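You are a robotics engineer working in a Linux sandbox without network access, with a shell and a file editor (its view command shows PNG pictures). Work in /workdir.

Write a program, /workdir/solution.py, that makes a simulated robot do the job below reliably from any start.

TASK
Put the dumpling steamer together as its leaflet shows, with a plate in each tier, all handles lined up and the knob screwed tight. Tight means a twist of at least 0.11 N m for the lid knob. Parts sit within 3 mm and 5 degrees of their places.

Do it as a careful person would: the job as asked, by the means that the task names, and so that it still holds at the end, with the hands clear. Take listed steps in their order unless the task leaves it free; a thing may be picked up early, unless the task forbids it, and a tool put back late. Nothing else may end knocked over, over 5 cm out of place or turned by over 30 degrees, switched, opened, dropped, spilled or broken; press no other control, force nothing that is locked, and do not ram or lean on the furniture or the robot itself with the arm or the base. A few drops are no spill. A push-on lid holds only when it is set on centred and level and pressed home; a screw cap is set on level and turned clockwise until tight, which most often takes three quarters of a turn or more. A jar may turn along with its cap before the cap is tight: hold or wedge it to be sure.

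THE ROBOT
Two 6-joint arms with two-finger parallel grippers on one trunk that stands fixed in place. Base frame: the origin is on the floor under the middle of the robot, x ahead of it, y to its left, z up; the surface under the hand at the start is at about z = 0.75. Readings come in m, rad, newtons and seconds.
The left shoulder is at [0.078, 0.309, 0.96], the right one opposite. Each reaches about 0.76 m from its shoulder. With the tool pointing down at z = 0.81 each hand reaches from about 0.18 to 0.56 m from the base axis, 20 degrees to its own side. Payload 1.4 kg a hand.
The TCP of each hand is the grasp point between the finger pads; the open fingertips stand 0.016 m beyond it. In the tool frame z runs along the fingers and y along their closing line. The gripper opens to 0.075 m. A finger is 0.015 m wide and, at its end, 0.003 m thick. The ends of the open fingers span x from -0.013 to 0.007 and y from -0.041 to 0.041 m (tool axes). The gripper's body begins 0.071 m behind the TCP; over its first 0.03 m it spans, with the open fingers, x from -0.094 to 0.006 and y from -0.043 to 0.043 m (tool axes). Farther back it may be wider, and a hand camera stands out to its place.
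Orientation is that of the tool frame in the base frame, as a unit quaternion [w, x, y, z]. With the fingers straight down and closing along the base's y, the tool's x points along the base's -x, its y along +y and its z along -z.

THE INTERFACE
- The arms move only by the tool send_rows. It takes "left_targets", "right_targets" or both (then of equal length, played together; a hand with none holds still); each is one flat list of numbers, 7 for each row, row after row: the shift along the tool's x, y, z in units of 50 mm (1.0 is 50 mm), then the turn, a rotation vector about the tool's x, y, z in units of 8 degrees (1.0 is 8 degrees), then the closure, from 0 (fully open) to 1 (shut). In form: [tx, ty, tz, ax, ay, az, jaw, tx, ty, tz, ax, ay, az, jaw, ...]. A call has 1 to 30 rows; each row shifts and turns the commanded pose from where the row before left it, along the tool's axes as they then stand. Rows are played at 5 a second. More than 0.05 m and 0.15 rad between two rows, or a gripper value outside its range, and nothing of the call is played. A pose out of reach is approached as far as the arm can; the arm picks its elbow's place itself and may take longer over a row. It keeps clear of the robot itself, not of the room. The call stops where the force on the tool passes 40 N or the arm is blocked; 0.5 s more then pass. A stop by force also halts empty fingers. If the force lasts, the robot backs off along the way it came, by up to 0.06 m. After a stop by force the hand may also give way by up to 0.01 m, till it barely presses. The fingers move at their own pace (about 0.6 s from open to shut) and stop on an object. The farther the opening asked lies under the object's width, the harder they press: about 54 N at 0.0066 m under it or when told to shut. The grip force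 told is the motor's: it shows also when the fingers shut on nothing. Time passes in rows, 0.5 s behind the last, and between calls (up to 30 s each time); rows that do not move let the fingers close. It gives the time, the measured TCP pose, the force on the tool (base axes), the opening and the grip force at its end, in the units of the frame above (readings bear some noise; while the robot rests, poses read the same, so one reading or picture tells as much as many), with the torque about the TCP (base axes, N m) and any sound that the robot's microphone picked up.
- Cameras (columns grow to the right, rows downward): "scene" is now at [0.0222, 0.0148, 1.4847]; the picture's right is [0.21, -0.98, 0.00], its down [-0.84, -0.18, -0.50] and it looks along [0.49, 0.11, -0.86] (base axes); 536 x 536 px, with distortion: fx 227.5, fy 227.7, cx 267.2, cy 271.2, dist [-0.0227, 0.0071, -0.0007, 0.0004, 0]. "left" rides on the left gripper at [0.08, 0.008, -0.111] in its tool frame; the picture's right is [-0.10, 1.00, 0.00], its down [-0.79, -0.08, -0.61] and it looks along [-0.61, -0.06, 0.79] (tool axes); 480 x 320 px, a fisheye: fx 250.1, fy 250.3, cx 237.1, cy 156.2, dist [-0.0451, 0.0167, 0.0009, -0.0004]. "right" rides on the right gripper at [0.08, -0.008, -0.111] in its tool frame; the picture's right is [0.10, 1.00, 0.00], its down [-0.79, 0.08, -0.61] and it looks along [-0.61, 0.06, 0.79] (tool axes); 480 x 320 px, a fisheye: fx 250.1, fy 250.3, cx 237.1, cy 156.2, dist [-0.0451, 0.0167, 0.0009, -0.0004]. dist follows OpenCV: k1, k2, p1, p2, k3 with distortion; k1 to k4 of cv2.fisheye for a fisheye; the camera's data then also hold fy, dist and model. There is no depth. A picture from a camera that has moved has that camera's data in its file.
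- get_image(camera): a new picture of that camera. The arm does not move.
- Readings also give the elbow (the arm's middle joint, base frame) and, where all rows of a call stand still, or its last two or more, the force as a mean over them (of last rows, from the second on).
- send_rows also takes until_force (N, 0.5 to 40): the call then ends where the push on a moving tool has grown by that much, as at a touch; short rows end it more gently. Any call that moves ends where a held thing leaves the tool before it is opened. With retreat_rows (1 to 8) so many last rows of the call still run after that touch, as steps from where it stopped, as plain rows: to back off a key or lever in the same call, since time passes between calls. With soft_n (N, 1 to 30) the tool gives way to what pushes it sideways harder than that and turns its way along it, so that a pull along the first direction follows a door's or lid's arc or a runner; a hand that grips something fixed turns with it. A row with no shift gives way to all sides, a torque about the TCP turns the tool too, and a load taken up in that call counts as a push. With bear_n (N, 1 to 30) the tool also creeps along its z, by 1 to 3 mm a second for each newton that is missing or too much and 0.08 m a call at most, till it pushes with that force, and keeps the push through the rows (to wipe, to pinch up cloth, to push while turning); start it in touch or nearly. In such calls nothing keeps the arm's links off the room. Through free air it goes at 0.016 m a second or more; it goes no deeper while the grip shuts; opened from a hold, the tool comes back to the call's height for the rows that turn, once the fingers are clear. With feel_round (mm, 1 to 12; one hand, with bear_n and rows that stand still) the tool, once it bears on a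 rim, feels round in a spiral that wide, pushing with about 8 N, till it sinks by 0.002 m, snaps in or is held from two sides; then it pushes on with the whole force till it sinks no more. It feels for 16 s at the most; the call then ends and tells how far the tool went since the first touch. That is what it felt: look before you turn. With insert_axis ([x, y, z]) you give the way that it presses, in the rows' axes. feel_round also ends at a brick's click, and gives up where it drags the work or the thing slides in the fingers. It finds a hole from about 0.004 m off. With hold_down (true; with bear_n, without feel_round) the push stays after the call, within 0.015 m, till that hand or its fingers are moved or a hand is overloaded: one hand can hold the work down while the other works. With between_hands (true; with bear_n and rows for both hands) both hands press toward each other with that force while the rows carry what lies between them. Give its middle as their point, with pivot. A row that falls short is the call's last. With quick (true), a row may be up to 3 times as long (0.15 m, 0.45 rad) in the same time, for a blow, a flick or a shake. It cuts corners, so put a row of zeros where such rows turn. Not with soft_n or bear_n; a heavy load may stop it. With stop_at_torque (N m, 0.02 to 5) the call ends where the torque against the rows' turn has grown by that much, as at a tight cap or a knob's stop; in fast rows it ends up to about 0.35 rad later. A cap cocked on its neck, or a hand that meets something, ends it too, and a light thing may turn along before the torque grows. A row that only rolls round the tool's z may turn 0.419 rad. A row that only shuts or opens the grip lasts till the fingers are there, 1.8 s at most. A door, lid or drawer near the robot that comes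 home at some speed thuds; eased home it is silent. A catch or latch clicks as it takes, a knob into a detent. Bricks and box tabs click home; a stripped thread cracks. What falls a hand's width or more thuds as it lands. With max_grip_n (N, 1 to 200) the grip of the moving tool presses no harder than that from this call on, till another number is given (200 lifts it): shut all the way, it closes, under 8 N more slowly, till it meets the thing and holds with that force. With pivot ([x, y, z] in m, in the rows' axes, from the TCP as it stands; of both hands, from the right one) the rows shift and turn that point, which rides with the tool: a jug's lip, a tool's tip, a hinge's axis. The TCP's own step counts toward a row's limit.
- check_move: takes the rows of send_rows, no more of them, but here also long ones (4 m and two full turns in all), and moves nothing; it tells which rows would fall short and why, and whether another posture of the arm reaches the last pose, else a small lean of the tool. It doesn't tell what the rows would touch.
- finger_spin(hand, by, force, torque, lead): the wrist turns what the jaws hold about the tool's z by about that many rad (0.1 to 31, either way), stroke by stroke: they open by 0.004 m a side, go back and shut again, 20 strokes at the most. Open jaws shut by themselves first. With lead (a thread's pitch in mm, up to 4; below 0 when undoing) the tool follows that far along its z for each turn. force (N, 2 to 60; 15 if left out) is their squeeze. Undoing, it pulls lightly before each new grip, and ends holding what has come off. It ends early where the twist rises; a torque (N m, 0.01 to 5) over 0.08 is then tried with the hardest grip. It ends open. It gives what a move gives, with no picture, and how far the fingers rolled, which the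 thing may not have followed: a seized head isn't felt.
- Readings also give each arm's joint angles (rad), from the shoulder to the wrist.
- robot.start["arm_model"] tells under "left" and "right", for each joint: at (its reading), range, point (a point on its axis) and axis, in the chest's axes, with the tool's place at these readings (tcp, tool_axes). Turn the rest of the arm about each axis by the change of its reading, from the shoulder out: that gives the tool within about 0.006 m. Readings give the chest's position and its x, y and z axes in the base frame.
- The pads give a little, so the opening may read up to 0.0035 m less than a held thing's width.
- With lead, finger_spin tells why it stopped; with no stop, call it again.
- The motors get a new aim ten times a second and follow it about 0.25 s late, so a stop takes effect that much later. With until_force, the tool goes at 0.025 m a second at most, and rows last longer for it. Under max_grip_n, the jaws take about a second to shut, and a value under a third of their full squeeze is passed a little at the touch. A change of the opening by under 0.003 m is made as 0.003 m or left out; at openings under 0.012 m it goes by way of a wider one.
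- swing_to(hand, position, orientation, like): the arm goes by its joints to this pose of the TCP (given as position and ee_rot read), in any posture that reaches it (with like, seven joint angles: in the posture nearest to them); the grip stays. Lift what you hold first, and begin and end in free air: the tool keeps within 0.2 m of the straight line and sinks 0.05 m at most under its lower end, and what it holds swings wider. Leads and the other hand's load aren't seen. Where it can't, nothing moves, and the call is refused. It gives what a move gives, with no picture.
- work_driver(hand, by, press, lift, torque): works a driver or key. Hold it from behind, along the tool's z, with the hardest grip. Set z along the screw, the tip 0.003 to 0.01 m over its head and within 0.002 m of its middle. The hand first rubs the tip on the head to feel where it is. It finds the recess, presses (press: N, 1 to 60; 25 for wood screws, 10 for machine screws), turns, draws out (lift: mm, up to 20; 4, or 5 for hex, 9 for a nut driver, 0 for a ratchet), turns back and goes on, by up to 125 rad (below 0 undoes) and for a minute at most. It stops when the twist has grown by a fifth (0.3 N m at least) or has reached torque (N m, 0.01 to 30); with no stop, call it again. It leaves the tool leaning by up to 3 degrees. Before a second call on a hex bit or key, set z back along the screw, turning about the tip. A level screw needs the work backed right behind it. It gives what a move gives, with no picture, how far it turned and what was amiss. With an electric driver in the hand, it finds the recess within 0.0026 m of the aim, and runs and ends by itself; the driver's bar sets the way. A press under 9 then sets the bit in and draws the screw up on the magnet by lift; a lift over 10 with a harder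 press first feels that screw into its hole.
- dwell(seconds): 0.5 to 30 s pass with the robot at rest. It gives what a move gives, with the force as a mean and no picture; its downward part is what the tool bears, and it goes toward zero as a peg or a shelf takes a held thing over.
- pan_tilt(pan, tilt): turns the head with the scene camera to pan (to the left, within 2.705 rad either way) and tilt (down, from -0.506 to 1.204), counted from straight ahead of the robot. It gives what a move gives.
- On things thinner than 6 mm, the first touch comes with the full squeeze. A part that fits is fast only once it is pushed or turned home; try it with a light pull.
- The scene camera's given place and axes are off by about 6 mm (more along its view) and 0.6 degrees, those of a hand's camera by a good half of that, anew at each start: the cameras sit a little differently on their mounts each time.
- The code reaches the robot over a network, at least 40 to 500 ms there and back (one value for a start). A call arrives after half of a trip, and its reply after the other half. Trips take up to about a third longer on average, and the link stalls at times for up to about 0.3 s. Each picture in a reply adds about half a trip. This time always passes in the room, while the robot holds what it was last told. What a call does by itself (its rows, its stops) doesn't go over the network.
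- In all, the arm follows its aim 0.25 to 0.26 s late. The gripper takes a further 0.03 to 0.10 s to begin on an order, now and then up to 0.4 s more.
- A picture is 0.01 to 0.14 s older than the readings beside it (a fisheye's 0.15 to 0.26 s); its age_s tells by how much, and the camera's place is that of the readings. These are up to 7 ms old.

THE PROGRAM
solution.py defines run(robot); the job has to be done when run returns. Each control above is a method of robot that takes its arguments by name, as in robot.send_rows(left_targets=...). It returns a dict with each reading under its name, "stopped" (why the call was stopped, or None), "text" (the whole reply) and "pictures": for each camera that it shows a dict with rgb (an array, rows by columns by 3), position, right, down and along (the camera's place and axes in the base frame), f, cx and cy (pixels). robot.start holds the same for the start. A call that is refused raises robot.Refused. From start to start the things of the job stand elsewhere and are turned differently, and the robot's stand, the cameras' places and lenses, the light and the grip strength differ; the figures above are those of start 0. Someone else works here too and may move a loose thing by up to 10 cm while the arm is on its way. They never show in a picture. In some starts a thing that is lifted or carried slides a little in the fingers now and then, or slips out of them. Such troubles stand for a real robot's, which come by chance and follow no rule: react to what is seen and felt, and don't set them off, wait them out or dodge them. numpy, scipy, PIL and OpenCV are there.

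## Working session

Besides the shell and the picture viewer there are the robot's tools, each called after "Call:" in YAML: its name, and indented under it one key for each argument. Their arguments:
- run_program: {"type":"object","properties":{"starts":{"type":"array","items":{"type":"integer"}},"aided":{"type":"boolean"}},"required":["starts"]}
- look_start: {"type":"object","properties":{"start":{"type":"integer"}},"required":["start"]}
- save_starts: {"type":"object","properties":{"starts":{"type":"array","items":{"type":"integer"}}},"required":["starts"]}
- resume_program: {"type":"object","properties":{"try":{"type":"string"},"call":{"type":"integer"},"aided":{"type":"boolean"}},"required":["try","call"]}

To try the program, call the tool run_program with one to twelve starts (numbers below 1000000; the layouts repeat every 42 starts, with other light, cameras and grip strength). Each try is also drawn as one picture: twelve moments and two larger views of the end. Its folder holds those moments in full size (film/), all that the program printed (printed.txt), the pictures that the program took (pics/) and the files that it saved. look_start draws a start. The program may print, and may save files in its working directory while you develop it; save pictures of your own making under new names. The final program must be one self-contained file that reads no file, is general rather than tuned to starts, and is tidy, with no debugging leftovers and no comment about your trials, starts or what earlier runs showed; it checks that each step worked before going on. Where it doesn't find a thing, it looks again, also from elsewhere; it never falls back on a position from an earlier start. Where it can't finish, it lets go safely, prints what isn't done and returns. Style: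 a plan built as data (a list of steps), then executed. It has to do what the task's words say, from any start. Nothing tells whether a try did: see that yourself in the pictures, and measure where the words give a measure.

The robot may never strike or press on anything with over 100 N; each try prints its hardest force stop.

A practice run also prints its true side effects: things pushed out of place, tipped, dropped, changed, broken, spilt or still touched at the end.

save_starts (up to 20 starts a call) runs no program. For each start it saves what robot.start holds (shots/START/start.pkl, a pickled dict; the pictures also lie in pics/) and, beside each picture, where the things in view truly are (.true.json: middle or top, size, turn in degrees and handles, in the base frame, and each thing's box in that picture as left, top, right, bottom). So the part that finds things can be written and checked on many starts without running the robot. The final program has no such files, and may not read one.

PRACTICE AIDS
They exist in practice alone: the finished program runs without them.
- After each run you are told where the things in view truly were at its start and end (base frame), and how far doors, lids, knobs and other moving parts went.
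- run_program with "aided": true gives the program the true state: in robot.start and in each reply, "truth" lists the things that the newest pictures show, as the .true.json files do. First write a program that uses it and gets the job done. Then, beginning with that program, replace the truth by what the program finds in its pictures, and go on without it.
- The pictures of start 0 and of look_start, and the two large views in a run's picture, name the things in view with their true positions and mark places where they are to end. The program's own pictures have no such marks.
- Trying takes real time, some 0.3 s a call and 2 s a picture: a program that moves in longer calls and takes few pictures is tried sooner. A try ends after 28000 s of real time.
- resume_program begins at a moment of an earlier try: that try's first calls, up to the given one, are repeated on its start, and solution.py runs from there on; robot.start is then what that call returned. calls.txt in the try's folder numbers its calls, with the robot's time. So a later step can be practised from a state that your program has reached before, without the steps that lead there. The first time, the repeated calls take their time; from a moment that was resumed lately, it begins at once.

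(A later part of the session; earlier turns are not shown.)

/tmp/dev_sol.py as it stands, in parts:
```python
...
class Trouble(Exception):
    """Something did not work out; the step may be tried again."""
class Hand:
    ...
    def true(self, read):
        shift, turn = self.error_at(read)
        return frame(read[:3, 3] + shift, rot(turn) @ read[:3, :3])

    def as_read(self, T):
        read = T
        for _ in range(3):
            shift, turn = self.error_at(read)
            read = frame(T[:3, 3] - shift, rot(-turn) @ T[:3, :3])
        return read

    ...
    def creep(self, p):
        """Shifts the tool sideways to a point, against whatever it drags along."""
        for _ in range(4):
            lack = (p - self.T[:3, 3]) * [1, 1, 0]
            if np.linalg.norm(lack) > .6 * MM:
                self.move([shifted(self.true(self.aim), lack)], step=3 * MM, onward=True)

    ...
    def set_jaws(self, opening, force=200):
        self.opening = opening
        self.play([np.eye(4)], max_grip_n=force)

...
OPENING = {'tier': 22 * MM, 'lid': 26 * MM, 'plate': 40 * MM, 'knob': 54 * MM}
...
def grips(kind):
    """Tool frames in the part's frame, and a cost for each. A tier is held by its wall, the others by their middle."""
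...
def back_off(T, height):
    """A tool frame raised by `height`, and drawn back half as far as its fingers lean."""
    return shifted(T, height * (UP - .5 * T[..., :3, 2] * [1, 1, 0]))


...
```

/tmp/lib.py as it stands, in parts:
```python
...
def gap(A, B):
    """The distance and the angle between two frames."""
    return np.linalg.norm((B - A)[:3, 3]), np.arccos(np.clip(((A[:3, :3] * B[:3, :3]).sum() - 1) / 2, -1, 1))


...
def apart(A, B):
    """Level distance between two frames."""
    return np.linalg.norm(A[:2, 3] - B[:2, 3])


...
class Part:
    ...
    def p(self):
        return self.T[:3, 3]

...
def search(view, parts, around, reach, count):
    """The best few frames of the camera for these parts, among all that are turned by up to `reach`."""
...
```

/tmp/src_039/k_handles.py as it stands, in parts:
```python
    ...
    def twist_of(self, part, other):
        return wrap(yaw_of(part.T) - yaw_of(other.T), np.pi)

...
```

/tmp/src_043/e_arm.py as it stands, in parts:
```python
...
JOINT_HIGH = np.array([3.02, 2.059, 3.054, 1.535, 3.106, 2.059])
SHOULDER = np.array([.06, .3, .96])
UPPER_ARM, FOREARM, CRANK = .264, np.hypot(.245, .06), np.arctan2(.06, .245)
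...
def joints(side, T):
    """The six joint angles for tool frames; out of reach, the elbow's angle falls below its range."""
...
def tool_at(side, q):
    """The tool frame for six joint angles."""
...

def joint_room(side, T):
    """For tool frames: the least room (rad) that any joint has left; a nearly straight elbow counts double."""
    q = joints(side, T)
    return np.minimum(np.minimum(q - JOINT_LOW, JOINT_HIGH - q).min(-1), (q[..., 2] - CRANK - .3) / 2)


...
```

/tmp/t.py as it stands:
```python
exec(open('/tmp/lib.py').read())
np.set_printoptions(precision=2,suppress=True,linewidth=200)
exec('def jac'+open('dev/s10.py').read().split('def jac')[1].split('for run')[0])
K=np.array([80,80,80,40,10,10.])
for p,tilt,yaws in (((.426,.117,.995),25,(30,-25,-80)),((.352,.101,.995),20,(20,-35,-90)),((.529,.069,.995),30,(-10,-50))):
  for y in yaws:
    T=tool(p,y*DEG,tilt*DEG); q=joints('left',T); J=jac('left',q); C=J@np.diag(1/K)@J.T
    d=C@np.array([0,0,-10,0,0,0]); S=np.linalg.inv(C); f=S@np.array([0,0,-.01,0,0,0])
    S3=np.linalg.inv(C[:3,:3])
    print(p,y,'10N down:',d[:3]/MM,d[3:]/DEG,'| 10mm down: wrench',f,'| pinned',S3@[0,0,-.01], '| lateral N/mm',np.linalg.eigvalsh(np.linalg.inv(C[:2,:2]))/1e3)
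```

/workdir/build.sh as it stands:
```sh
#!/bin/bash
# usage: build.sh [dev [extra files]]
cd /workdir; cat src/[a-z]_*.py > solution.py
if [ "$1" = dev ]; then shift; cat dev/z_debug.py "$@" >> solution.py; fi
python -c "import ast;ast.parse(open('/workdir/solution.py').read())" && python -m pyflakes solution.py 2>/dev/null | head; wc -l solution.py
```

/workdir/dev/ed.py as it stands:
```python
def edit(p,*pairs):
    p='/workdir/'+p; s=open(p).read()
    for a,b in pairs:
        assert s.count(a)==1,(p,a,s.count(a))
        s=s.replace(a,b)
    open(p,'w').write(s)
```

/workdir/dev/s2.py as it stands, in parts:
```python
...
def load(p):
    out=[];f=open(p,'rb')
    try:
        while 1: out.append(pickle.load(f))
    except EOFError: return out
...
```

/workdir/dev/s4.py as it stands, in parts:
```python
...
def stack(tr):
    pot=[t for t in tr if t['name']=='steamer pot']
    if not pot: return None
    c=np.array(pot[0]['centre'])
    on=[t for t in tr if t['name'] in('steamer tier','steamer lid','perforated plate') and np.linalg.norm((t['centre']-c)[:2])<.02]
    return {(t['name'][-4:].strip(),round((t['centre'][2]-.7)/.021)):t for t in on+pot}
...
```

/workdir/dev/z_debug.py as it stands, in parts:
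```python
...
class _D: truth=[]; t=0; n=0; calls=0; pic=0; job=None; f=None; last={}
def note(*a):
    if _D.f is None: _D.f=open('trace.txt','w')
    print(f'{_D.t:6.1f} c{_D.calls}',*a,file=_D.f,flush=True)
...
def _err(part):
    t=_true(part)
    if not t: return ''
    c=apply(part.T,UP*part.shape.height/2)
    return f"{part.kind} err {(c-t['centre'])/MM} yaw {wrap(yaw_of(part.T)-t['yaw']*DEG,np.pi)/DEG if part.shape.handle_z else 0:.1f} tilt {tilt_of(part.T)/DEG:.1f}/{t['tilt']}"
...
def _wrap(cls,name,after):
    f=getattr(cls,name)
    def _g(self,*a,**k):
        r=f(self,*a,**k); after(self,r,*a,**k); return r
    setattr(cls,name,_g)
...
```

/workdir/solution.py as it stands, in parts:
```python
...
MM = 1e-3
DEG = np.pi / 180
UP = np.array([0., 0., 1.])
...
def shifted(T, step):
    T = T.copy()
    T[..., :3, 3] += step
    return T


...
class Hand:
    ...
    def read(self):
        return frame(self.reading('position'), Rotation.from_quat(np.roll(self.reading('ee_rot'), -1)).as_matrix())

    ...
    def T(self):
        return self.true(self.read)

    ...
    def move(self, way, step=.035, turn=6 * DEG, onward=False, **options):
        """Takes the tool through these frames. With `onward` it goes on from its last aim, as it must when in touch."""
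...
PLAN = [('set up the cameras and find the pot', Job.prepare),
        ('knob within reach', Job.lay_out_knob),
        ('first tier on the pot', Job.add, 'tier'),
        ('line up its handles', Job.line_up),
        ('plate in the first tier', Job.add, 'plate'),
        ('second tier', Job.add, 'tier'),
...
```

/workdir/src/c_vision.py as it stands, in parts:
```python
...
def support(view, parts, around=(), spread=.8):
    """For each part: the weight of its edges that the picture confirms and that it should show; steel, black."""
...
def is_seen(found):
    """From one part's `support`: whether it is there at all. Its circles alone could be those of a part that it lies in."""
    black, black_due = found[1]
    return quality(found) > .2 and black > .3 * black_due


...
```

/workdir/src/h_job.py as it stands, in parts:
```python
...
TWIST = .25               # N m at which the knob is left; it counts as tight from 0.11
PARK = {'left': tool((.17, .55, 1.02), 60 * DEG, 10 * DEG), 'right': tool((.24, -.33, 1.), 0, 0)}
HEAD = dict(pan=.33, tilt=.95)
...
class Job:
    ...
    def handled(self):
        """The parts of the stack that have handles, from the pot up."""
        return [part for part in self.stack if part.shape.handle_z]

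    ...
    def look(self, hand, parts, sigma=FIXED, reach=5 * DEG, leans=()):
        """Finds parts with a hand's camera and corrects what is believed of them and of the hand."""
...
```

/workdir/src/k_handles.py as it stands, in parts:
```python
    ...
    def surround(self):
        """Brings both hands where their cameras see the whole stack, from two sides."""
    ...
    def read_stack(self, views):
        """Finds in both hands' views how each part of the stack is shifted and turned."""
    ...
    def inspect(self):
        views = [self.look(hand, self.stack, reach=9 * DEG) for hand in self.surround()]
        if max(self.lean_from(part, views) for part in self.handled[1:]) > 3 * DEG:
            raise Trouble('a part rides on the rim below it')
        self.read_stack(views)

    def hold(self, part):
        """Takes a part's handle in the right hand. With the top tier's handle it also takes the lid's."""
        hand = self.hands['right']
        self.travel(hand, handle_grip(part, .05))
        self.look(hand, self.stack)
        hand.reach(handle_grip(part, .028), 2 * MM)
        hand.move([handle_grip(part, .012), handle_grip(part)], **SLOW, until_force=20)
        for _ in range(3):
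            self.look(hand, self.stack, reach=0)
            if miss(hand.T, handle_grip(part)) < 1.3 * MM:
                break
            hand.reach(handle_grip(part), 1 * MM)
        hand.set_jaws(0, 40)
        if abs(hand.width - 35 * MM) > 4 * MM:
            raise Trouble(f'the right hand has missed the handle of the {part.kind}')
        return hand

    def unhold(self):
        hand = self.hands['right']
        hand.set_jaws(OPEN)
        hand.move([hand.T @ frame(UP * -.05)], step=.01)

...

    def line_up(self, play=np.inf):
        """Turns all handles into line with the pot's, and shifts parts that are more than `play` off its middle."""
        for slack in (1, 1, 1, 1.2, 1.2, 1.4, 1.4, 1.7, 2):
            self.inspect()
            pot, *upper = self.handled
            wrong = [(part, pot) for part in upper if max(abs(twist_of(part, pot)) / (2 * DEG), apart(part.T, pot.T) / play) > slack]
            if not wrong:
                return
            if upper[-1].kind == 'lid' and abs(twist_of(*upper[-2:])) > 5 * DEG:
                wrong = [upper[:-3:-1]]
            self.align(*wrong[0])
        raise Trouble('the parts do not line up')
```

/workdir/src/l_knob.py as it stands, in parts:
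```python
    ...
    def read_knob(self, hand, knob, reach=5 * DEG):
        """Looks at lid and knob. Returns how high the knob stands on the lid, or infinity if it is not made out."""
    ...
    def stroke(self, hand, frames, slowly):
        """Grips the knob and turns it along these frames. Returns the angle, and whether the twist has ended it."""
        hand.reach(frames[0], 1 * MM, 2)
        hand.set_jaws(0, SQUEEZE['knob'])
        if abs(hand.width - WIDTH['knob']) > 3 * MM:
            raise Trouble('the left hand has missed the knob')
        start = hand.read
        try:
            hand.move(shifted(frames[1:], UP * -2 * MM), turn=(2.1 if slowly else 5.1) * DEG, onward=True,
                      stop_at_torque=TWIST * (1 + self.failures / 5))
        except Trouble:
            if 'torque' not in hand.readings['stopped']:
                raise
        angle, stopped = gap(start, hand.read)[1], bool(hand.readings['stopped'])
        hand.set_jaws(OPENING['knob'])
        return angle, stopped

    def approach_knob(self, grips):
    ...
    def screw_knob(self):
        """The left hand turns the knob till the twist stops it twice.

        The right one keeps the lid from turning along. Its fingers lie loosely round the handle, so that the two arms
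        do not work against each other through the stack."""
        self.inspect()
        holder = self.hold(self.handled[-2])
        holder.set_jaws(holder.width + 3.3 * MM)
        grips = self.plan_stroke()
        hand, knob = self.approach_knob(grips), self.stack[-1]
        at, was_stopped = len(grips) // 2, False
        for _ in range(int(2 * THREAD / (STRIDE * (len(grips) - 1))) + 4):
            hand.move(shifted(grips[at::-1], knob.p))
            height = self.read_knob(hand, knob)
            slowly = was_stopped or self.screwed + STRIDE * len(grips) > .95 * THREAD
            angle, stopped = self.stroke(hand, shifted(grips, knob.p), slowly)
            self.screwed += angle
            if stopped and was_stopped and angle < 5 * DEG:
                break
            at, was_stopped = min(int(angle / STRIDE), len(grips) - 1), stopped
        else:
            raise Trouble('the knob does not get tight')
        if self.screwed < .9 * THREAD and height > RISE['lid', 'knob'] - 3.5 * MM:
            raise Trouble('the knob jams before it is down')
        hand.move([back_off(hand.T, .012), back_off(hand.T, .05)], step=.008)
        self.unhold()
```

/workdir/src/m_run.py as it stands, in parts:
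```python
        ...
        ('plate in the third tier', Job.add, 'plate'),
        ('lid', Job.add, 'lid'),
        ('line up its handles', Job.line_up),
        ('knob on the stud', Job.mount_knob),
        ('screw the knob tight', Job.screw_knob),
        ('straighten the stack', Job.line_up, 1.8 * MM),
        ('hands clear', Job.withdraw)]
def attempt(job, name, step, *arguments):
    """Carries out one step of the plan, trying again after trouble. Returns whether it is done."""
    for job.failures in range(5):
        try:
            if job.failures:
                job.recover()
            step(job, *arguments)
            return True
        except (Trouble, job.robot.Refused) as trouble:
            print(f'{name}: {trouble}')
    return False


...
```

```bash
cd /workdir; cp -r src /tmp/src_048; cat > /tmp/e.py <<'E'
exec(open('dev/ed.py').read())
edit('src/e_arm.py',
("""def joint_room(side, T):""",
'''def pressing(side, T, force):
    """The order that makes the soft arm push with this force while something holds its tool at T."""
    q = joints(side, T)
    levers = np.array([(tool_at(side, q + step) - tool_at(side, q))[:3, 3] for step in np.eye(6) * MM]) / MM
    return tool_at(side, q + levers @ force / STIFFNESS)


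def joint_room(side, T):'''),
("""SHOULDER = np.array""","""STIFFNESS = np.array([80, 80, 80, 40, 10, 10])    # N m for each rad that a joint stays behind its order
SHOULDER = np.array"""))
edit('src/l_knob.py',
("""        start = hand.read
        try:
            hand.move(shifted(frames[1:], UP * -2 * MM), turn=(2.1 if slowly else 5.1) * DEG, onward=True,
                      stop_at_torque=TWIST * (1 + self.failures / 5))
""","""        pressed = [pressing(hand.side, T, -PRESS * UP) for T in frames]
        hand.move(pressed[:1], step=6 * MM, onward=True)
        start = hand.read
        try:
            hand.move(pressed[1:], turn=(2.1 if slowly else 5.1) * DEG, onward=True, stop_at_torque=TWIST * (1 + self.failures / 5))
            hand.move(frames[-1:], step=10 * MM, onward=True)
"""))
edit('src/h_job.py',("""PARK = {""","""PRESS = 14                # N that hold the stack together while the knob is turned
PARK = {"""))
E
python /tmp/e.py; cat > /tmp/x.py <<'E'
PLAN[15:]=[('inspect',Job.inspect)]
E
dev/resume.sh 048_start28 475 14 /tmp/x.py; python -c "import ast;ast.parse(open('/workdir/solution.py').read())"; tail -12 solution.py
```

```text
2206 solution.py
    c=np.array(pot[0]['centre']); on=sorted([t for t in ts if np.linalg.norm((t['centre']-c)[:2])<.02 and t is not pot[0]],key=lambda t:t['foot_top_z'][0])
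    return ' '.join(f"{_KIND[t['name']][0]}({(t['centre'][0]-c[0])*1e3:.0f},{(t['centre'][1]-c[1])*1e3:.0f})" for t in on)+f" pot {pot[0]['centre'][:2]}"
_centre=Job.centre
def _centre2(j,hand,*x):
    a=_all_truth(j); r=_centre(j,hand,*x); note('CENTRE',a,'->',_all_truth(j),'|',_stack_truth(j)); return r
_wrap(Hand,'creep',lambda h,r,p:note('  CREEP',p[:2]/MM,h.T[:2,3]/MM,_all_truth(_D.job)))
Job.centre=_centre2
def _run(robot):
    job=_restore(robot,'/workdir/runs/048_start28/snap475.pkl')
    for step in PLAN[14:]:
        if not attempt(job,*step): print('Not done',step[0]); return
PLAN[15:]=[('inspect',Job.inspect)]
```

Call:
resume_program:
  try: "048_start28"
  call: 475
  aided: true

```text
start 28: the program ran to its end; ended at 1210 s after 154 calls; force stops 0; side effects: none; picture: runs/049_start28/film.png
truly, at the start (base frame, m): steamer pot middle [0.425, 0.118, 0.785], turned -90.0 degrees; steamer tier middle [0.315, 0.34, 0.784], turned -62.0 degrees; perforated plate middle [0.318, -0.093, 0.77], turned -90.0 degrees; steamer tier middle [0.485, 0.34, 0.784], turned -62.0 degrees; perforated plate middle [0.569, -0.098, 0.77], turned 36.0 degrees; steamer tier middle [0.32, 0.611, 0.784], turned -6.0 degrees; perforated plate middle [0.284, -0.319, 0.77], turned 108.0 degrees; steamer lid middle [0.51, 0.581, 0.78], turned -90.0 degrees; lid knob middle [0.278, 0.041, 0.762], turned -121.0 degrees; plate board middle [0.4, -0.175, 0.754], turned -90.0 degrees; tier board middle [0.4, 0.435, 0.754], turned -90.0 degrees
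truly, at the end (base frame, m): steamer pot middle [0.426, 0.117, 0.785], turned -90.0 degrees; steamer tier middle [0.429, 0.119, 0.878], turned -91.0 degrees; steamer tier middle [0.428, 0.118, 0.836], turned -91.0 degrees; steamer tier middle [0.431, 0.119, 0.92], turned -94.0 degrees; steamer lid middle [0.432, 0.119, 0.958], turned -95.0 degrees; lid knob middle [0.432, 0.119, 0.98], turned -97.0 degrees; plate board middle [0.4, -0.175, 0.754], turned -90.0 degrees; tier board middle [0.4, 0.435, 0.754], turned -90.0 degrees
time 1207.4 calls 629 pics 26 cpu 34
```

```bash
cd /workdir; grep "STROKE\|KNOB\|STACK\|TROUBLE" runs/049_start28/trace.txt | cut -c1-170; grep "left stroke" runs/049_start28/trace.txt | cut -c1-150 | sed -n '1,9p;34,50p'
```

```text
 839.4 c480     STACK est t(1.4,1.3;-0.5) t(1.8,1.6;-0.1) t(0.8,0.6;0.0) l(2.9,0.4;-0.3) TRUE t(1,1;0) t(1,2;0) t(-1,1;1) l(1,0;0) k(1,0;-1) pot [0.426, 0.117] -90.0
 865.0 c490 STROKEPLAN 12 24.99999999999999 [ 30.0 -80.0]
 869.0 c493 KNOB 34.2 screwed 0 TRUE knob z 36 rel yaw 359 lid [0.428, 0.117, 0.958] yaw -90.0 tilt 0
 870.9 c495 KNOB 34.3 screwed 0 TRUE knob z 36 rel yaw 359 lid [0.428, 0.117, 0.958] yaw -90.0 tilt 0
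 873.4 c497 KNOB 34.6 screwed 0 TRUE knob z 36 rel yaw 359 lid [0.428, 0.117, 0.958] yaw -90.0 tilt 0
 877.0 c499 KNOB 34.9 screwed 0 TRUE knob z 36 rel yaw 359 lid [0.428, 0.117, 0.958] yaw -90.0 tilt 0
 880.9 c501 KNOB 34.6 screwed 0 TRUE knob z 36 rel yaw 359 lid [0.428, 0.117, 0.958] yaw -90.0 tilt 0
 898.2 c508 STROKE 109 False
 903.4 c510 KNOB 34.3 screwed 109 TRUE knob z 36 rel yaw 249 lid [0.427, 0.118, 0.958] yaw -90.0 tilt 0
 918.4 c515 STROKE 110 False
 923.6 c517 KNOB 34.2 screwed 219 TRUE knob z 35 rel yaw 139 lid [0.427, 0.118, 0.958] yaw -90.0 tilt 0
 940.7 c523 STROKE 109 False
 945.9 c525 KNOB 33.8 screwed 328 TRUE knob z 35 rel yaw 30 lid [0.427, 0.117, 0.958] yaw -90.0 tilt 0
 961.3 c531 STROKE 109 False
 966.6 c533 KNOB 33.4 screwed 437 TRUE knob z 35 rel yaw 280 lid [0.427, 0.118, 0.958] yaw -90.0 tilt 0
 981.6 c539 STROKE 109 False
 986.8 c541 KNOB 33.1 screwed 546 TRUE knob z 35 rel yaw 170 lid [0.426, 0.118, 0.958] yaw -90.0 tilt 0
1004.8 c548 STROKE 109 False
1010.0 c550 KNOB 33.0 screwed 656 TRUE knob z 34 rel yaw 60 lid [0.426, 0.118, 0.958] yaw -90.0 tilt 0
1026.0 c557 STROKE 109 False
1031.3 c559 KNOB 32.6 screwed 765 TRUE knob z 34 rel yaw 309 lid [0.427, 0.117, 0.958] yaw -89.0 tilt 0
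1048.1 c565 STROKE 109 False
1053.3 c567 KNOB 32.1 screwed 875 TRUE knob z 34 rel yaw 200 lid [0.427, 0.116, 0.958] yaw -89.0 tilt 0
1066.7 c572 STROKE 110 False
1071.9 c574 KNOB 31.9 screwed 984 TRUE knob z 33 rel yaw 89 lid [0.426, 0.117, 0.958] yaw -89.0 tilt 0
1088.3 c580 STROKE 110 False
1093.5 c582 KNOB 31.7 screwed 1094 TRUE knob z 33 rel yaw 340 lid [0.425, 0.118, 0.958] yaw -89.0 tilt 0
1112.1 c588 STROKE 110 False
1117.3 c590 KNOB 31.4 screwed 1204 TRUE knob z 33 rel yaw 229 lid [0.425, 0.118, 0.958] yaw -88.0 tilt 0
1134.9 c596 STROKE 111 False
1140.3 c598 KNOB 31.0 screwed 1314 TRUE knob z 32 rel yaw 118 lid [0.426, 0.117, 0.958] yaw -89.0 tilt 0
1167.1 c605 STROKE 110 False
1172.6 c607 KNOB 30.9 screwed 1424 TRUE knob z 32 rel yaw 8 lid [0.426, 0.117, 0.958] yaw -89.0 tilt 0
1184.3 c612 TROUBLE the left hand stopped in row 12 (left hand): the torque grew by the amount asked; the commanded pose is now the measured one play<move<stroke
1185.3 c613 STROKE 21 True
1187.1 c615 KNOB 30.9 screwed 1445 TRUE knob z 32 rel yaw 359 lid [0.432, 0.118, 0.958] yaw -96.0 tilt 0
1195.3 c620 TROUBLE the left hand stopped in row 3 (left hand): the torque grew by the amount asked; the commanded pose is now the measured one play<move<stroke
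1196.3 c621 STROKE 1 True
1207.4 c629     STACK est t(1.3,0.9;-0.6) t(3.0,1.6;-0.9) t(4.6,1.5;-4.0) l(6.2,1.3;-5.6) TRUE t(2,1;-1) t(3,2;-1) t(5,2;-4) l(6,2;-5) k(6,2;-7) pot [0.426, 0.117] -90.0
 887.9 c505 left stroke<screw_knob n1 to [421 117 996] off [13.2  0.8 35.8] 7.2 F [-3.4  1.7 11.9] Tz 0.03 
 895.4 c506 left stroke<screw_knob n11 to [426 125 995] off [10.0 -7.7 35.8] 6.9 F [-2.9  0.3 11.3] Tz 0.04 
 897.1 c507 left stroke<screw_knob n1 to [424 122 998] off [-0.5 -0.5 -2.0] 0.3 F [-7.1  3.8 -5.7] Tz -0.11 
 908.4 c512 left stroke<screw_knob n1 to [421 116 996] off [13.7  0.1 36.4] 7.1 F [ 1.2 -1.7 15.7] Tz 0.06 
 915.2 c513 left stroke<screw_knob n11 to [425 125 996] off [ 9.9 -7.8 36.4] 7.0 F [-3.8  0.4 11.7] Tz 0.03 
 917.0 c514 left stroke<screw_knob n1 to [424 124 998] off [-0.3  0.8 -1.1] 0.4 F [-1.2  0.0 -1.4] Tz -0.02 
 929.5 c520 left stroke<screw_knob n1 to [420 113 996] off [12.5 -2.8 36.6] 6.8 F [-2.5  1.8 13.1] Tz 0.07 
 937.9 c521 left stroke<screw_knob n11 to [425 125 996] off [ 9.1 -7.8 36.5] 7.0 F [-3.8  1.3  9.8] Tz 0.03 
 939.7 c522 left stroke<screw_knob n1 to [424 123 999] off [-0.6  0.2 -0.2] 0.3 F [ 0.0  0.6 -1.9] Tz -0.02 
1123.3 c593 left stroke<screw_knob n1 to [421 116 994] off [14.0 -0.7 37.0] 7.4 F [-4.7  2.6 10.5] Tz 0.01 
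1132.1 c594 left stroke<screw_knob n11 to [423 124 993] off [ 8.1 -8.8 36.8] 7.0 F [-5.4  0.9 10.8] Tz 0.04 
1133.9 c595 left stroke<screw_knob n1 to [423 122 996] off [-1.3 -1.4 -0.4] 0.2 F [ 8.7 -2.4  2.0] Tz -0.08 
1146.3 c601 left stroke<screw_knob n1 to [420 115 993] off [12.9 -1.1 36.9] 7.2 F [-1.1 -0.6 13.9] Tz 0.03 
1164.3 c603 left stroke<screw_knob n11 to [424 125 992] off [ 8.8 -7.9 36.6] 7.0 F [-4.0  1.1 12.0] Tz 0.17 
1166.1 c604 left stroke<screw_knob n1 to [423 123 995] off [-1.7  0.2 -0.5] 0.4 F [ 3.6 -2.4  1.5] Tz -0.03 
1179.4 c611 left stroke<screw_knob n1 to [419 117 997] off [12.2  0.7 40.9] 7.5 F [-0.6 -2.5 15.7] Tz 0.16 
1194.2 c619 left stroke<screw_knob n1 to [420 116 992] off [13.0 -0.6 35.8] 6.8 F [ 1.6 -2.4 14.6] Tz 0.09 
```

```bash
cd /workdir; python - <<'E'
import glob,re
from collections import Counter
for d in sorted(glob.glob('runs/0[2-4]*')):
    try: L=open(d+'/trace.txt').read().split('\n')
    except: continue
    s=[];scr=0
    for l in L:
        m=re.search(r'STROKE (\d+) (True|False)',l)
        if m:
            scr+=int(m[1])
            if m[2]=='True': s.append(f'{scr}(+{m[1]})')
    if s: print(d[5:],' '.join(s[:9]),end=' | ')
E
grep -n "TWIST =" /tmp/src_039/*.py /tmp/src_043/*.py
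```

```text
024_start13 1444(+13) 1445(+1) | 028_start20 1440(+4) 1442(+2) | 028_start21 1442(+14) 1443(+1) | 028_start23 1442(+11) 1443(+1) | 028_start34 1445(+114) 1446(+1) | 031_start6 1446(+9) 1447(+1) | 031_start9 1430(+6) 1432(+2) | 033_start16 1439(+29) 1440(+1) | 033_start24 1442(+5) 1445(+3) | 034_start15 1449(+57) 1449(+0) | 037_start18 1445(+105) 1446(+1) | 037_start36 1397(+57) 1397(+0) | 037_start7 1445(+22) 1446(+1) | 039_start22 1446(+0) 1447(+1) | 039_start29 1444(+11) 1444(+0) | 039_start32 1448(+2) 1449(+1) | 039_start38 1446(+16) 1446(+0) | 041_start1 1449(+65) 1449(+0) | 041_start2 1446(+29) 1449(+3) | 041_start3 1446(+20) 1447(+1) | 041_start31 1443(+11) 1443(+0) | 041_start37 1443(+15) 1445(+2) | 042_start0 1444(+6) 1444(+0) | 042_start10 1436(+10) 1441(+5) 1442(+1) | 042_start11 1445(+6) 1445(+0) | 042_start12 1446(+25) 1446(+0) | 042_start13 1443(+3) 1445(+2) | 042_start4 1444(+33) 1445(+1) | 042_start5 1443(+29) 1444(+1) | 042_start8 1442(+3) 1442(+0) | 043_start14 1434(+4) 1440(+6) 1440(+0) | 043_start17 1444(+25) 1445(+1) | 043_start19 1443(+19) 1443(+0) | 043_start25 1441(+20) 1442(+1) | 043_start26 1445(+4) 1446(+1) | 043_start27 1443(+19) 1443(+0) | 043_start30 1443(+21) 1444(+1) | 043_start35 1457(+30) 1457(+0) | 043_start39 1440(+19) 1441(+1) | 048_start22 1451(+13) 1458(+7) 1460(+2) | 048_start28 1449(+53) 1450(+1) | 048_start33 1446(+53) 1448(+2) | 048_start35 1450(+62) 1452(+2) | 049_start28 1445(+21) 1446(+1) | /tmp/src_039/h_job.py:11:TWIST = .25               # N m at which the knob is left; it counts as tight from 0.11
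/tmp/src_043/h_job.py:11:TWIST = .25               # N m at which the knob is left; it counts as tight from 0.11
```

```bash
cd /workdir; ls -l --time-style=full-iso solution.py runs/049_start28/trace.txt runs/049_start28/film.png /tmp/t.py /tmp/lib.py | awk '{print $7,$9}'; sed -i 's/^TWIST = .25 /TWIST = .17 /; s/^PRESS = 14 /PRESS = 18 /' src/h_job.py; sed -i 's/turn=(2.1 if slowly else 5.1)/turn=(1.3 if slowly else 5.1)/' src/l_knob.py; dev/resume.sh 048_start28 475 14 /tmp/x.py
```

```text
03:05:34.182898498 /tmp/lib.py
03:06:03.302598526 /tmp/t.py
00:00:00.000000000 runs/049_start28/film.png
03:37:31.594990162 runs/049_start28/trace.txt
03:06:40.034901646 solution.py
2206 solution.py
```

Call:
resume_program:
  try: "048_start28"
  call: 475
  aided: true

```text
start 28: the program ran to its end; ended at 1238 s after 159 calls; force stops 0; side effects: none; picture: runs/050_start28/film.png
truly, at the start (base frame, m): steamer pot middle [0.425, 0.118, 0.785], turned -90.0 degrees; steamer tier middle [0.315, 0.34, 0.784], turned -62.0 degrees; perforated plate middle [0.318, -0.093, 0.77], turned -90.0 degrees; steamer tier middle [0.485, 0.34, 0.784], turned -62.0 degrees; perforated plate middle [0.569, -0.098, 0.77], turned 36.0 degrees; steamer tier middle [0.32, 0.611, 0.784], turned -6.0 degrees; perforated plate middle [0.284, -0.319, 0.77], turned 108.0 degrees; steamer lid middle [0.51, 0.581, 0.78], turned -90.0 degrees; lid knob middle [0.278, 0.041, 0.762], turned -121.0 degrees; plate board middle [0.4, -0.175, 0.754], turned -90.0 degrees; tier board middle [0.4, 0.435, 0.754], turned -90.0 degrees
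truly, at the end (base frame, m): steamer pot middle [0.426, 0.117, 0.785], turned -90.0 degrees; steamer tier middle [0.428, 0.118, 0.878], turned -90.0 degrees; steamer tier middle [0.428, 0.117, 0.836], turned -90.0 degrees; steamer tier middle [0.429, 0.117, 0.92], turned -92.0 degrees; steamer lid middle [0.43, 0.116, 0.958], turned -93.0 degrees; lid knob middle [0.43, 0.116, 0.98], turned -94.0 degrees; plate board middle [0.4, -0.175, 0.754], turned -90.0 degrees; tier board middle [0.4, 0.435, 0.754], turned -90.0 degrees
time 1236.1 calls 634 pics 26 cpu 37
```

```bash
cd /workdir; grep "STROKE\|KNOB\|STACK\|TROUBLE" runs/050_start28/trace.txt | cut -c1-170 | tail -22; grep "left stroke" runs/050_start28/trace.txt | cut -c1-150 | tail -8
```

```text
1015.2 c552 STROKE 110 False
1020.6 c554 KNOB 32.9 screwed 658 TRUE knob z 34 rel yaw 58 lid [0.426, 0.116, 0.958] yaw -90.0 tilt 0
1038.7 c561 STROKE 110 False
1043.9 c563 KNOB 32.6 screwed 768 TRUE knob z 34 rel yaw 308 lid [0.425, 0.116, 0.958] yaw -90.0 tilt 0
1061.5 c569 STROKE 110 False
1066.9 c571 KNOB 32.4 screwed 878 TRUE knob z 34 rel yaw 197 lid [0.426, 0.116, 0.958] yaw -89.0 tilt 0
1085.5 c577 STROKE 110 False
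1090.7 c579 KNOB 31.8 screwed 987 TRUE knob z 33 rel yaw 87 lid [0.426, 0.115, 0.958] yaw -89.0 tilt 0
1110.8 c585 STROKE 110 False
1116.2 c587 KNOB 31.6 screwed 1098 TRUE knob z 33 rel yaw 336 lid [0.425, 0.116, 0.958] yaw -89.0 tilt 0
1133.7 c593 STROKE 110 False
1139.1 c595 KNOB 31.4 screwed 1208 TRUE knob z 33 rel yaw 225 lid [0.425, 0.116, 0.958] yaw -89.0 tilt 0
1158.8 c602 STROKE 111 False
1164.2 c604 KNOB 31.0 screwed 1318 TRUE knob z 32 rel yaw 113 lid [0.425, 0.118, 0.958] yaw -88.0 tilt 0
1198.7 c612 STROKE 110 False
1204.1 c614 KNOB 30.8 screwed 1428 TRUE knob z 32 rel yaw 4 lid [0.426, 0.115, 0.958] yaw -89.0 tilt 0
1214.4 c618 TROUBLE the left hand stopped in row 11 (left hand): the torque grew by the amount asked; the commanded pose is now the measured one play<move<stroke
1215.4 c619 STROKE 10 True
1216.6 c621 KNOB 30.9 screwed 1438 TRUE knob z 32 rel yaw 359 lid [0.43, 0.117, 0.958] yaw -93.0 tilt 0
1224.0 c625 TROUBLE the left hand stopped in row 3 (left hand): the torque grew by the amount asked; the commanded pose is now the measured one play<move<stroke
1225.0 c626 STROKE 1 True
1236.1 c634     STACK est t(1.4,1.0;-0.5) t(2.0,1.2;-0.3) t(3.1,-0.2;-1.9) l(4.9,-0.5;-2.9) TRUE t(2,0;0) t(2,1;0) t(3,0;-2) l(4,-1;-3) k(4,-1;-4) pot [0.426, 0.117] -90.
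1146.3 c599 left stroke<screw_knob n1 to [419 116 994] off [16.7 -1.6 47.5] 9.3 F [-4.0  0.2 15.0] Tz 0.09 
1155.7 c600 left stroke<screw_knob n11 to [422 126 993] off [ 11.2 -10.4  48.2] 8.9 F [-5.6  1.8 14.2] Tz 0.02 
1157.7 c601 left stroke<screw_knob n1 to [422 123 996] off [-2.4  0.1 -0.0] 0.3 F [-0.7  0.4 -1.6] Tz -0.02 
1170.6 c607 left stroke<screw_knob n1 to [419 116 992] off [16.9 -1.5 46.8] 9.2 F [-1.7 -0.1 17.4] Tz 0.06 
1195.6 c610 left stroke<screw_knob n11 to [422 126 991] off [ 10.9 -10.3  46.9] 8.7 F [-4.2  1.4 17.8] Tz 0.21 
1197.6 c611 left stroke<screw_knob n1 to [423 122 995] off [-1.0 -0.9 -1.3] 0.9 F [-2.0  0.9 -0.5] Tz 0.06 
1210.4 c617 left stroke<screw_knob n1 to [419 116 991] off [17.3 -2.1 46.0] 9.3 F [-0.5 -0.8 17.3] Tz 0.11 
1222.9 c624 left stroke<screw_knob n1 to [419 114 993] off [17.8 -3.8 47.2] 9.0 F [-1.4  1.7 17.7] Tz -0.02 
```

```bash
cd /workdir; for r in 041 042 043 044 048; do for d in runs/${r}_*; do a=$(ls -t --time-style=+%H:%M -l $d/snap*.pkl 2>/dev/null | tail -1 | awk '{print $6}'); b=$(ls --time-style=+%H:%M -l $d/trace.txt 2>/dev/null| awk '{print $6}'); echo -n "$(basename $d) $a-$b | "; done; echo; done; ls -l --time-style=+%H:%M runs/044_start68 | head -20; ls -ltr --time-style=+%H:%M runs/048_start33/snap*; ls -l --time-style=+%H:%M runs/050_start28/fits | head -40 | awk '{printf "%s %s; ",$6,$7}'
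```

```text
041_start1 03:22-04:41 | 041_start11 03:22-03:42 | 041_start2 03:22-04:33 | 041_start3 03:22-04:29 | 041_start31 03:22-04:47 | 041_start37 03:22-04:31 | 
042_start0 04:57-06:00 | 042_start10 04:57-05:51 | 042_start11 04:57-06:04 | 042_start12 04:57-05:55 | 042_start13 04:57-06:10 | 042_start4 04:57-06:03 | 042_start5 04:57-06:11 | 042_start8 04:57-06:03 | 
043_start14 06:18-07:34 | 043_start17 06:18-07:15 | 043_start19 06:18-07:11 | 043_start25 06:18-07:24 | 043_start26 06:18-07:08 | 043_start27 06:18-07:16 | 043_start28 06:18-06:57 | 043_start30 06:18-07:18 | 043_start33 06:18-06:38 | 043_start35 06:18-07:40 | 043_start39 06:18-07:24 | 
044_start68 - | 
048_start22 01:36-02:44 | 048_start28 01:36-02:22 | 048_start33 01:36-02:29 | 048_start35 01:36-02:30 | 
total 1196
-rw-r--r-- 1 agent agent   15160 00:00 calls.txt
drwxr-xr-x 2 agent agent    4096 22:20 film
-rw-r--r-- 1 agent agent 1087028 00:00 film.png
drwxr-xr-x 2 agent agent   12288 22:19 pics
-rw-r--r-- 1 agent agent       0 21:11 printed.txt
-rw-r--r-- 1 agent agent   98701 21:11 solution.py
-rw-r--r-- 1 agent agent 875482 01:36 runs/048_start33/snap15.pkl
-rw-r--r-- 1 agent agent 877421 01:36 runs/048_start33/snap19.pkl
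-rw-r--r-- 1 agent agent 877375 01:37 runs/048_start33/snap51.pkl
-rw-r--r-- 1 agent agent 877375 01:37 runs/048_start33/snap53.pkl
-rw-r--r-- 1 agent agent 878000 01:40 runs/048_start33/snap123.pkl
-rw-r--r-- 1 agent agent 878213 01:41 runs/048_start33/snap153.pkl
-rw-r--r-- 1 agent agent 878213 01:41 runs/048_start33/snap155.pkl
-rw-r--r-- 1 agent agent 879357 01:47 runs/048_start33/snap244.pkl
-rw-r--r-- 1 agent agent 879308 01:48 runs/048_start33/snap278.pkl
-rw-r--r-- 1 agent agent 879308 01:49 runs/048_start33/snap280.pkl
-rw-r--r-- 1 agent agent 879425 01:57 runs/048_start33/snap380.pkl
-rw-r--r-- 1 agent agent 879375 01:59 runs/048_start33/snap412.pkl
-rw-r--r-- 1 agent agent 879375 01:59 runs/048_start33/snap414.pkl
-rw-r--r-- 1 agent agent 880324 02:00 runs/048_start33/snap446.pkl
-rw-r--r-- 1 agent agent 879652 02:16 runs/048_start33/snap567.pkl
-rw-r--r-- 1 agent agent 879630 02:28 runs/048_start33/snap666.pkl
-rw-r--r-- 1 agent agent 882452 02:29 runs/048_start33/snap672.pkl
 ; 03:41 001.jpg; 03:41 002.jpg; 03:41 003.jpg; 03:42 004.jpg; 03:42 005.jpg; 03:42 006.jpg; 03:42 007.jpg; 03:42 008.jpg; 03:42 009.jpg; 03:42 010.jpg; 03:43 011.jpg; 03:44 012.jpg; 03:44 013.jpg; 03:45 014.jpg; 03:46 015.jpg; 03:47 016.jpg; 03:48 017.jpg; 03:49 018.jpg; 03:51 019.jpg; 03:52 020.jpg; 03:53 021.jpg; 03:54 022.jpg; 03:56 023.jpg; 03:57 024.jpg; 03:57 025.jpg; 03:57 026.jpg; 
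```

```bash
cd /workdir; cat > /tmp/e.py <<'E'
exec(open('dev/ed.py').read())
edit('src/h_job.py',
("""TWIST = .17               # N m at which the knob is left; it counts as tight from 0.11
PRESS = 18                # N that hold the stack together while the knob is turned
""","""TWIST = .17               # N m that end a stroke; the knob counts as tight from 0.11
PRESS = 16                # N that keep the parts from sliding on each other while the knob is turned
HANDLE = 35.5 * MM        # from end to end of a handle
"""))
edit('src/k_handles.py',
('''        views = [self.look(hand, self.stack, reach=9 * DEG) for hand in self.surround()]
        if max(''','''        """Checks that the stack is whole and seated, and measures it."""
        views, top = [self.look(hand, self.stack, reach=9 * DEG) for hand in self.surround()], self.handled[-1]
        if max('''),
('''        self.read_stack(views)

    def hold(self, part):
        """Takes a part's handle in the right hand. With the top tier's handle it also takes the lid's."""
''','''        self.read_stack(views)
        if not is_seen(sum(support(view, self.stack)[self.stack.index(top)] for view in views)):
            raise Trouble(f'the {top.kind} is not on the stack')

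    def hold(self, part, opening=0):
        """Closes the right hand's fingers round a part's handle. With the top tier's handle they also take the lid's."""
'''),
('''        hand.set_jaws(0, 40)
        if abs(hand.width - 35 * MM) > 4 * MM:''','''        hand.set_jaws(opening, 40)
        if abs(hand.width - HANDLE) > 4.5 * MM:'''),
('''    def line_up(self, play=np.inf):
        """Turns all handles into line with the pot's, and shifts parts that are more than `play` off its middle."""
        for slack in (1, 1, 1, 1.2, 1.2, 1.4, 1.4, 1.7, 2):
            self.inspect()
            pot, *upper = self.handled
            wrong = [(part, pot) for part in upper if max(abs(twist_of(part, pot)) / (2 * DEG), apart(part.T, pot.T) / play) > slack]
''','''    def line_up(self, turn=2 * DEG, play=np.inf):
        """Aligns the parts whose handles are more than `turn` off the pot's, or that are more than `play` off its middle."""
        for slack in np.linspace(0, 1, 9):
            self.inspect()
            pot, *upper = self.handled
            wrong = [(part, pot) for part in upper
                     if abs(twist_of(part, pot)) > turn + 1.5 * slack * DEG or apart(part.T, pot.T) > play + slack * MM]
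'''))
edit('src/l_knob.py',
('''        """Grips the knob and turns it along these frames. Returns the angle, and whether the twist has ended it."""''',
 '''        """Grips the knob, bears on it and turns it along these frames. Returns the angle, and whether the twist has ended it."""'''),
('''            hand.move(frames[-1:], step=10 * MM, onward=True)
        except Trouble:
            if 'torque' not in hand.readings['stopped']:
                raise
        angle, stopped = gap(start, hand.read)[1], bool(hand.readings['stopped'])
        hand.set_jaws(OPENING['knob'])
        return angle, stopped
''','''            hand.move(shifted(frames[-1:], UP * -2 * MM), step=10 * MM, onward=True)
        except Trouble as trouble:
            if 'torque' not in str(trouble):
                raise
        return gap(start, hand.read)[1], bool(hand.readings['stopped'])
'''),
('''        """The left hand turns the knob till the twist stops it twice.

        The right one keeps the lid from turning along. Its fingers lie loosely round the handle, so that the two arms
        do not work against each other through the stack."""
        self.inspect()
        holder = self.hold(self.handled[-2])
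        holder.set_jaws(holder.width + 3.3 * MM)
''','''        """The left hand turns the knob till the twist stops it twice, and then draws the lid back to the middle.

        The right one keeps the lid from turning along. Its fingers lie loosely round the handle, so that the two arms
        do not work against each other through the stack."""
        self.inspect()
        self.hold(self.handled[-2], HANDLE + 2.5 * MM)
'''),
('''        at, was_stopped = len(grips) // 2, False
''','''        at, was_stopped, middle = len(grips) // 2, False, None
'''),
('''            height = self.read_knob(hand, knob)
            slowly''','''            height = self.read_knob(hand, knob)
            if middle is None:
                middle = hand.as_read(shifted(grips[0], [*self.stack[0].p[:2], knob.p[2]]))
            slowly'''),
('''                break
            at, was_stopped = min''','''                break
            hand.set_jaws(OPENING['knob'])
            at, was_stopped = min'''),
('''        hand.move([back_off(hand.T, .012), back_off(hand.T, .05)], step=.008)
        self.unhold()''','''        hand.creep(hand.true(middle)[:3, 3])
        hand.set_jaws(OPENING['knob'])
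        hand.move([back_off(hand.T, .012), back_off(hand.T, .05)], step=.008)
        self.unhold()'''))
edit('src/m_run.py',
("""        ('lid', Job.add, 'lid'),
        ('line up its handles', Job.line_up),""","""        ('lid', Job.add, 'lid'),
        ('line up its handles', Job.line_up, 4 * DEG),"""),
("""Job.line_up, 1.8 * MM)""","""Job.line_up, 3.5 * DEG, 2.5 * MM)"""),
("""        except (Trouble, job.robot.Refused) as trouble:""","""        except Exception as trouble:    # whatever it is, the hands must be freed"""))
E
python /tmp/e.py; grep -n "def is_seen" -A6 src/*.py; grep -n "def support" -A14 src/c_vision.py; for l in 2 5 13 26; do python - <<E
import pickle,glob,json
f=glob.glob('/workdir/shots/$l/pics/*scene*.true.json'); 
d=json.load(open(f[0])); d=d if isinstance(d,list) else d.get('things',d)
print($l,[ (t['name'][-5:],t.get('centre')) for t in d if 'pot' in t['name'] or 'knob' in t['name']])
E
done
```

```text
src/c_vision.py:309:def is_seen(found):
src/c_vision.py-310-    """From one part's `support`: whether it is there at all. Its circles alone could be those of a part that it lies in."""
src/c_vision.py-311-    black, black_due = found[1]
src/c_vision.py-312-    return quality(found) > .2 and black > .3 * black_due
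src/c_vision.py-313-
src/c_vision.py-314-
src/c_vision.py-315-def locate(view, parts, sigma, around=(), reach=9 * DEG, leans=()):
272:def support(view, parts, around=(), spread=.8):
273-    """For each part: the weight of its edges that the picture confirms and that it should show; steel, black."""
274-    out = []
275-    for edges in edges_of(view, parts, around):
276-        found = edges.match(spread)[1] * edges.weight
277-        out.append([[found[which].sum(), edges.weight[which].sum()] for which in (~edges.black, edges.black)])
278-    return np.array(out)
279-
280-
281-def search(view, parts, around, reach, count):
282-    """The best few frames of the camera for these parts, among all that are turned by up to `reach`."""
283-    found = edges_of(view, parts, around, masked=False)
284-    points, normal, black, weight = (np.concatenate([getattr(e, name) for e in found])
285-                                     for name in ('points', 'normal', 'black', 'weight'))
286-    layer = np.round(np.arctan2(normal[:, 1], normal[:, 0]) * 8 / np.pi).astype(int) % 16 + 16 * black
2 [('r pot', [0.424, 0.058, 0.785]), (' knob', [0.432, -0.295, 0.77])]
5 [('r pot', [0.476, 0.114, 0.785]), (' knob', [0.567, -0.234, 0.77])]
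13 [('r pot', [0.366, 0.102, 0.785]), (' knob', [0.534, 0.08, 0.762])]
26 [('r pot', [0.475, 0.168, 0.785]), (' knob', [0.405, -0.088, 0.77])]
```

```bash
cd /workdir; cat >> dev/z_debug.py <<'E'
for _n in ('prepare','lay_out_knob','add','line_up','mount_knob','screw_knob','withdraw','recover'):
    def _mk(f):
        def _g(*a,**k):
            try: return f(*a,**k)
            except Trouble: raise
            except Exception: note('ERROR',traceback.format_exc()); raise
        return _g
    _f=getattr(Job,_n); _h=_mk(_f); setattr(Job,_n,_h); PLAN[:]=[(s[0],_h,*s[2:]) if s[1] is _f else s for s in PLAN]
E
cat > /tmp/x.py <<'E'
_D.hide=None
_HIDE={(.424,.058):('lid','lid'),(.476,.114):('knob on the stud','knob'),(.366,.102):('plate in the third tier','plate'),(.475,.168):('third tier','tier')}
_att2=attempt
def attempt(job,name,*a):
    if not hasattr(_D,'pot0'): _D.pot0=[t['centre'][:2] for t in _D.truth if t['name']=='steamer pot'][0]
    for p,(step,kind) in _HIDE.items():
        if step==name and np.hypot(*(np.array(p)-_D.pot0))<.0012:
            note('HIDE',kind); _D.hide=kind; job.loose=[q for q in job.loose if q.kind!=kind]
    return _att2(job,name,*a)
_opt=Job.options
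Job.options=lambda j,kind,known:[] if kind==_D.hide else _opt(j,kind,known)
_fk=Job.find_knob
Job.find_knob=lambda j,a,k:[] if _D.hide=='knob' else _fk(j,a,k)
def _after_search(j,r,kind):
    note('SEARCHED',kind,[_err(p) for p in j.loose if p.kind==kind]); _D.hide=None
_wrap(Job,'search',_after_search)
E
./build.sh dev /tmp/x.py; python -c "
import importlib.util as u
s=u.spec_from_file_location('s','/workdir/solution.py'); m=u.module_from_spec(s); s.loader.exec_module(m); print(len(m.PLAN), m.PLAN[14:])"; sed -n '/def stroke/,/^$/p;/def screw_knob/,$p' src/l_knob.py
```

```text
2232 solution.py
17 [('screw the knob tight', <function _mk.<locals>._g at 0x7f79801660c0>), ('straighten the stack', <function _mk.<locals>._g at 0x7f7980165f80>, 0.061086523819801536, 0.0025), ('hands clear', <function _mk.<locals>._g at 0x7f7980166160>)]
    def stroke(self, hand, frames, slowly):
        """Grips the knob, bears on it and turns it along these frames. Returns the angle, and whether the twist has ended it."""
        hand.reach(frames[0], 1 * MM, 2)
        hand.set_jaws(0, SQUEEZE['knob'])
        if abs(hand.width - WIDTH['knob']) > 3 * MM:
            raise Trouble('the left hand has missed the knob')
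        pressed = [pressing(hand.side, T, -PRESS * UP) for T in frames]
        hand.move(pressed[:1], step=6 * MM, onward=True)
        start = hand.read
        try:
            hand.move(pressed[1:], turn=(1.3 if slowly else 5.1) * DEG, onward=True, stop_at_torque=TWIST * (1 + self.failures / 5))
            hand.move(shifted(frames[-1:], UP * -2 * MM), step=10 * MM, onward=True)
        except Trouble as trouble:
            if 'torque' not in str(trouble):
                raise
        return gap(start, hand.read)[1], bool(hand.readings['stopped'])

    def screw_knob(self):
        """The left hand turns the knob till the twist stops it twice, and then draws the lid back to the middle.

        The right one keeps the lid from turning along. Its fingers lie loosely round the handle, so that the two arms
        do not work against each other through the stack."""
        self.inspect()
        self.hold(self.handled[-2], HANDLE + 2.5 * MM)
        grips = self.plan_stroke()
        hand, knob = self.approach_knob(grips), self.stack[-1]
        at, was_stopped, middle = len(grips) // 2, False, None
        for _ in range(int(2 * THREAD / (STRIDE * (len(grips) - 1))) + 4):
            hand.move(shifted(grips[at::-1], knob.p))
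            height = self.read_knob(hand, knob)
            if middle is None:
                middle = hand.as_read(shifted(grips[0], [*self.stack[0].p[:2], knob.p[2]]))
            slowly = was_stopped or self.screwed + STRIDE * len(grips) > .95 * THREAD
            angle, stopped = self.stroke(hand, shifted(grips, knob.p), slowly)
            self.screwed += angle
            if stopped and was_stopped and angle < 5 * DEG:
                break
            hand.set_jaws(OPENING['knob'])
            at, was_stopped = min(int(angle / STRIDE), len(grips) - 1), stopped
        else:
            raise Trouble('the knob does not get tight')
        if self.screwed < .9 * THREAD and height > RISE['lid', 'knob'] - 3.5 * MM:
            raise Trouble('the knob jams before it is down')
        hand.creep(hand.true(middle)[:3, 3])
        hand.set_jaws(OPENING['knob'])
        hand.move([back_off(hand.T, .012), back_off(hand.T, .05)], step=.008)
        self.unhold()
```

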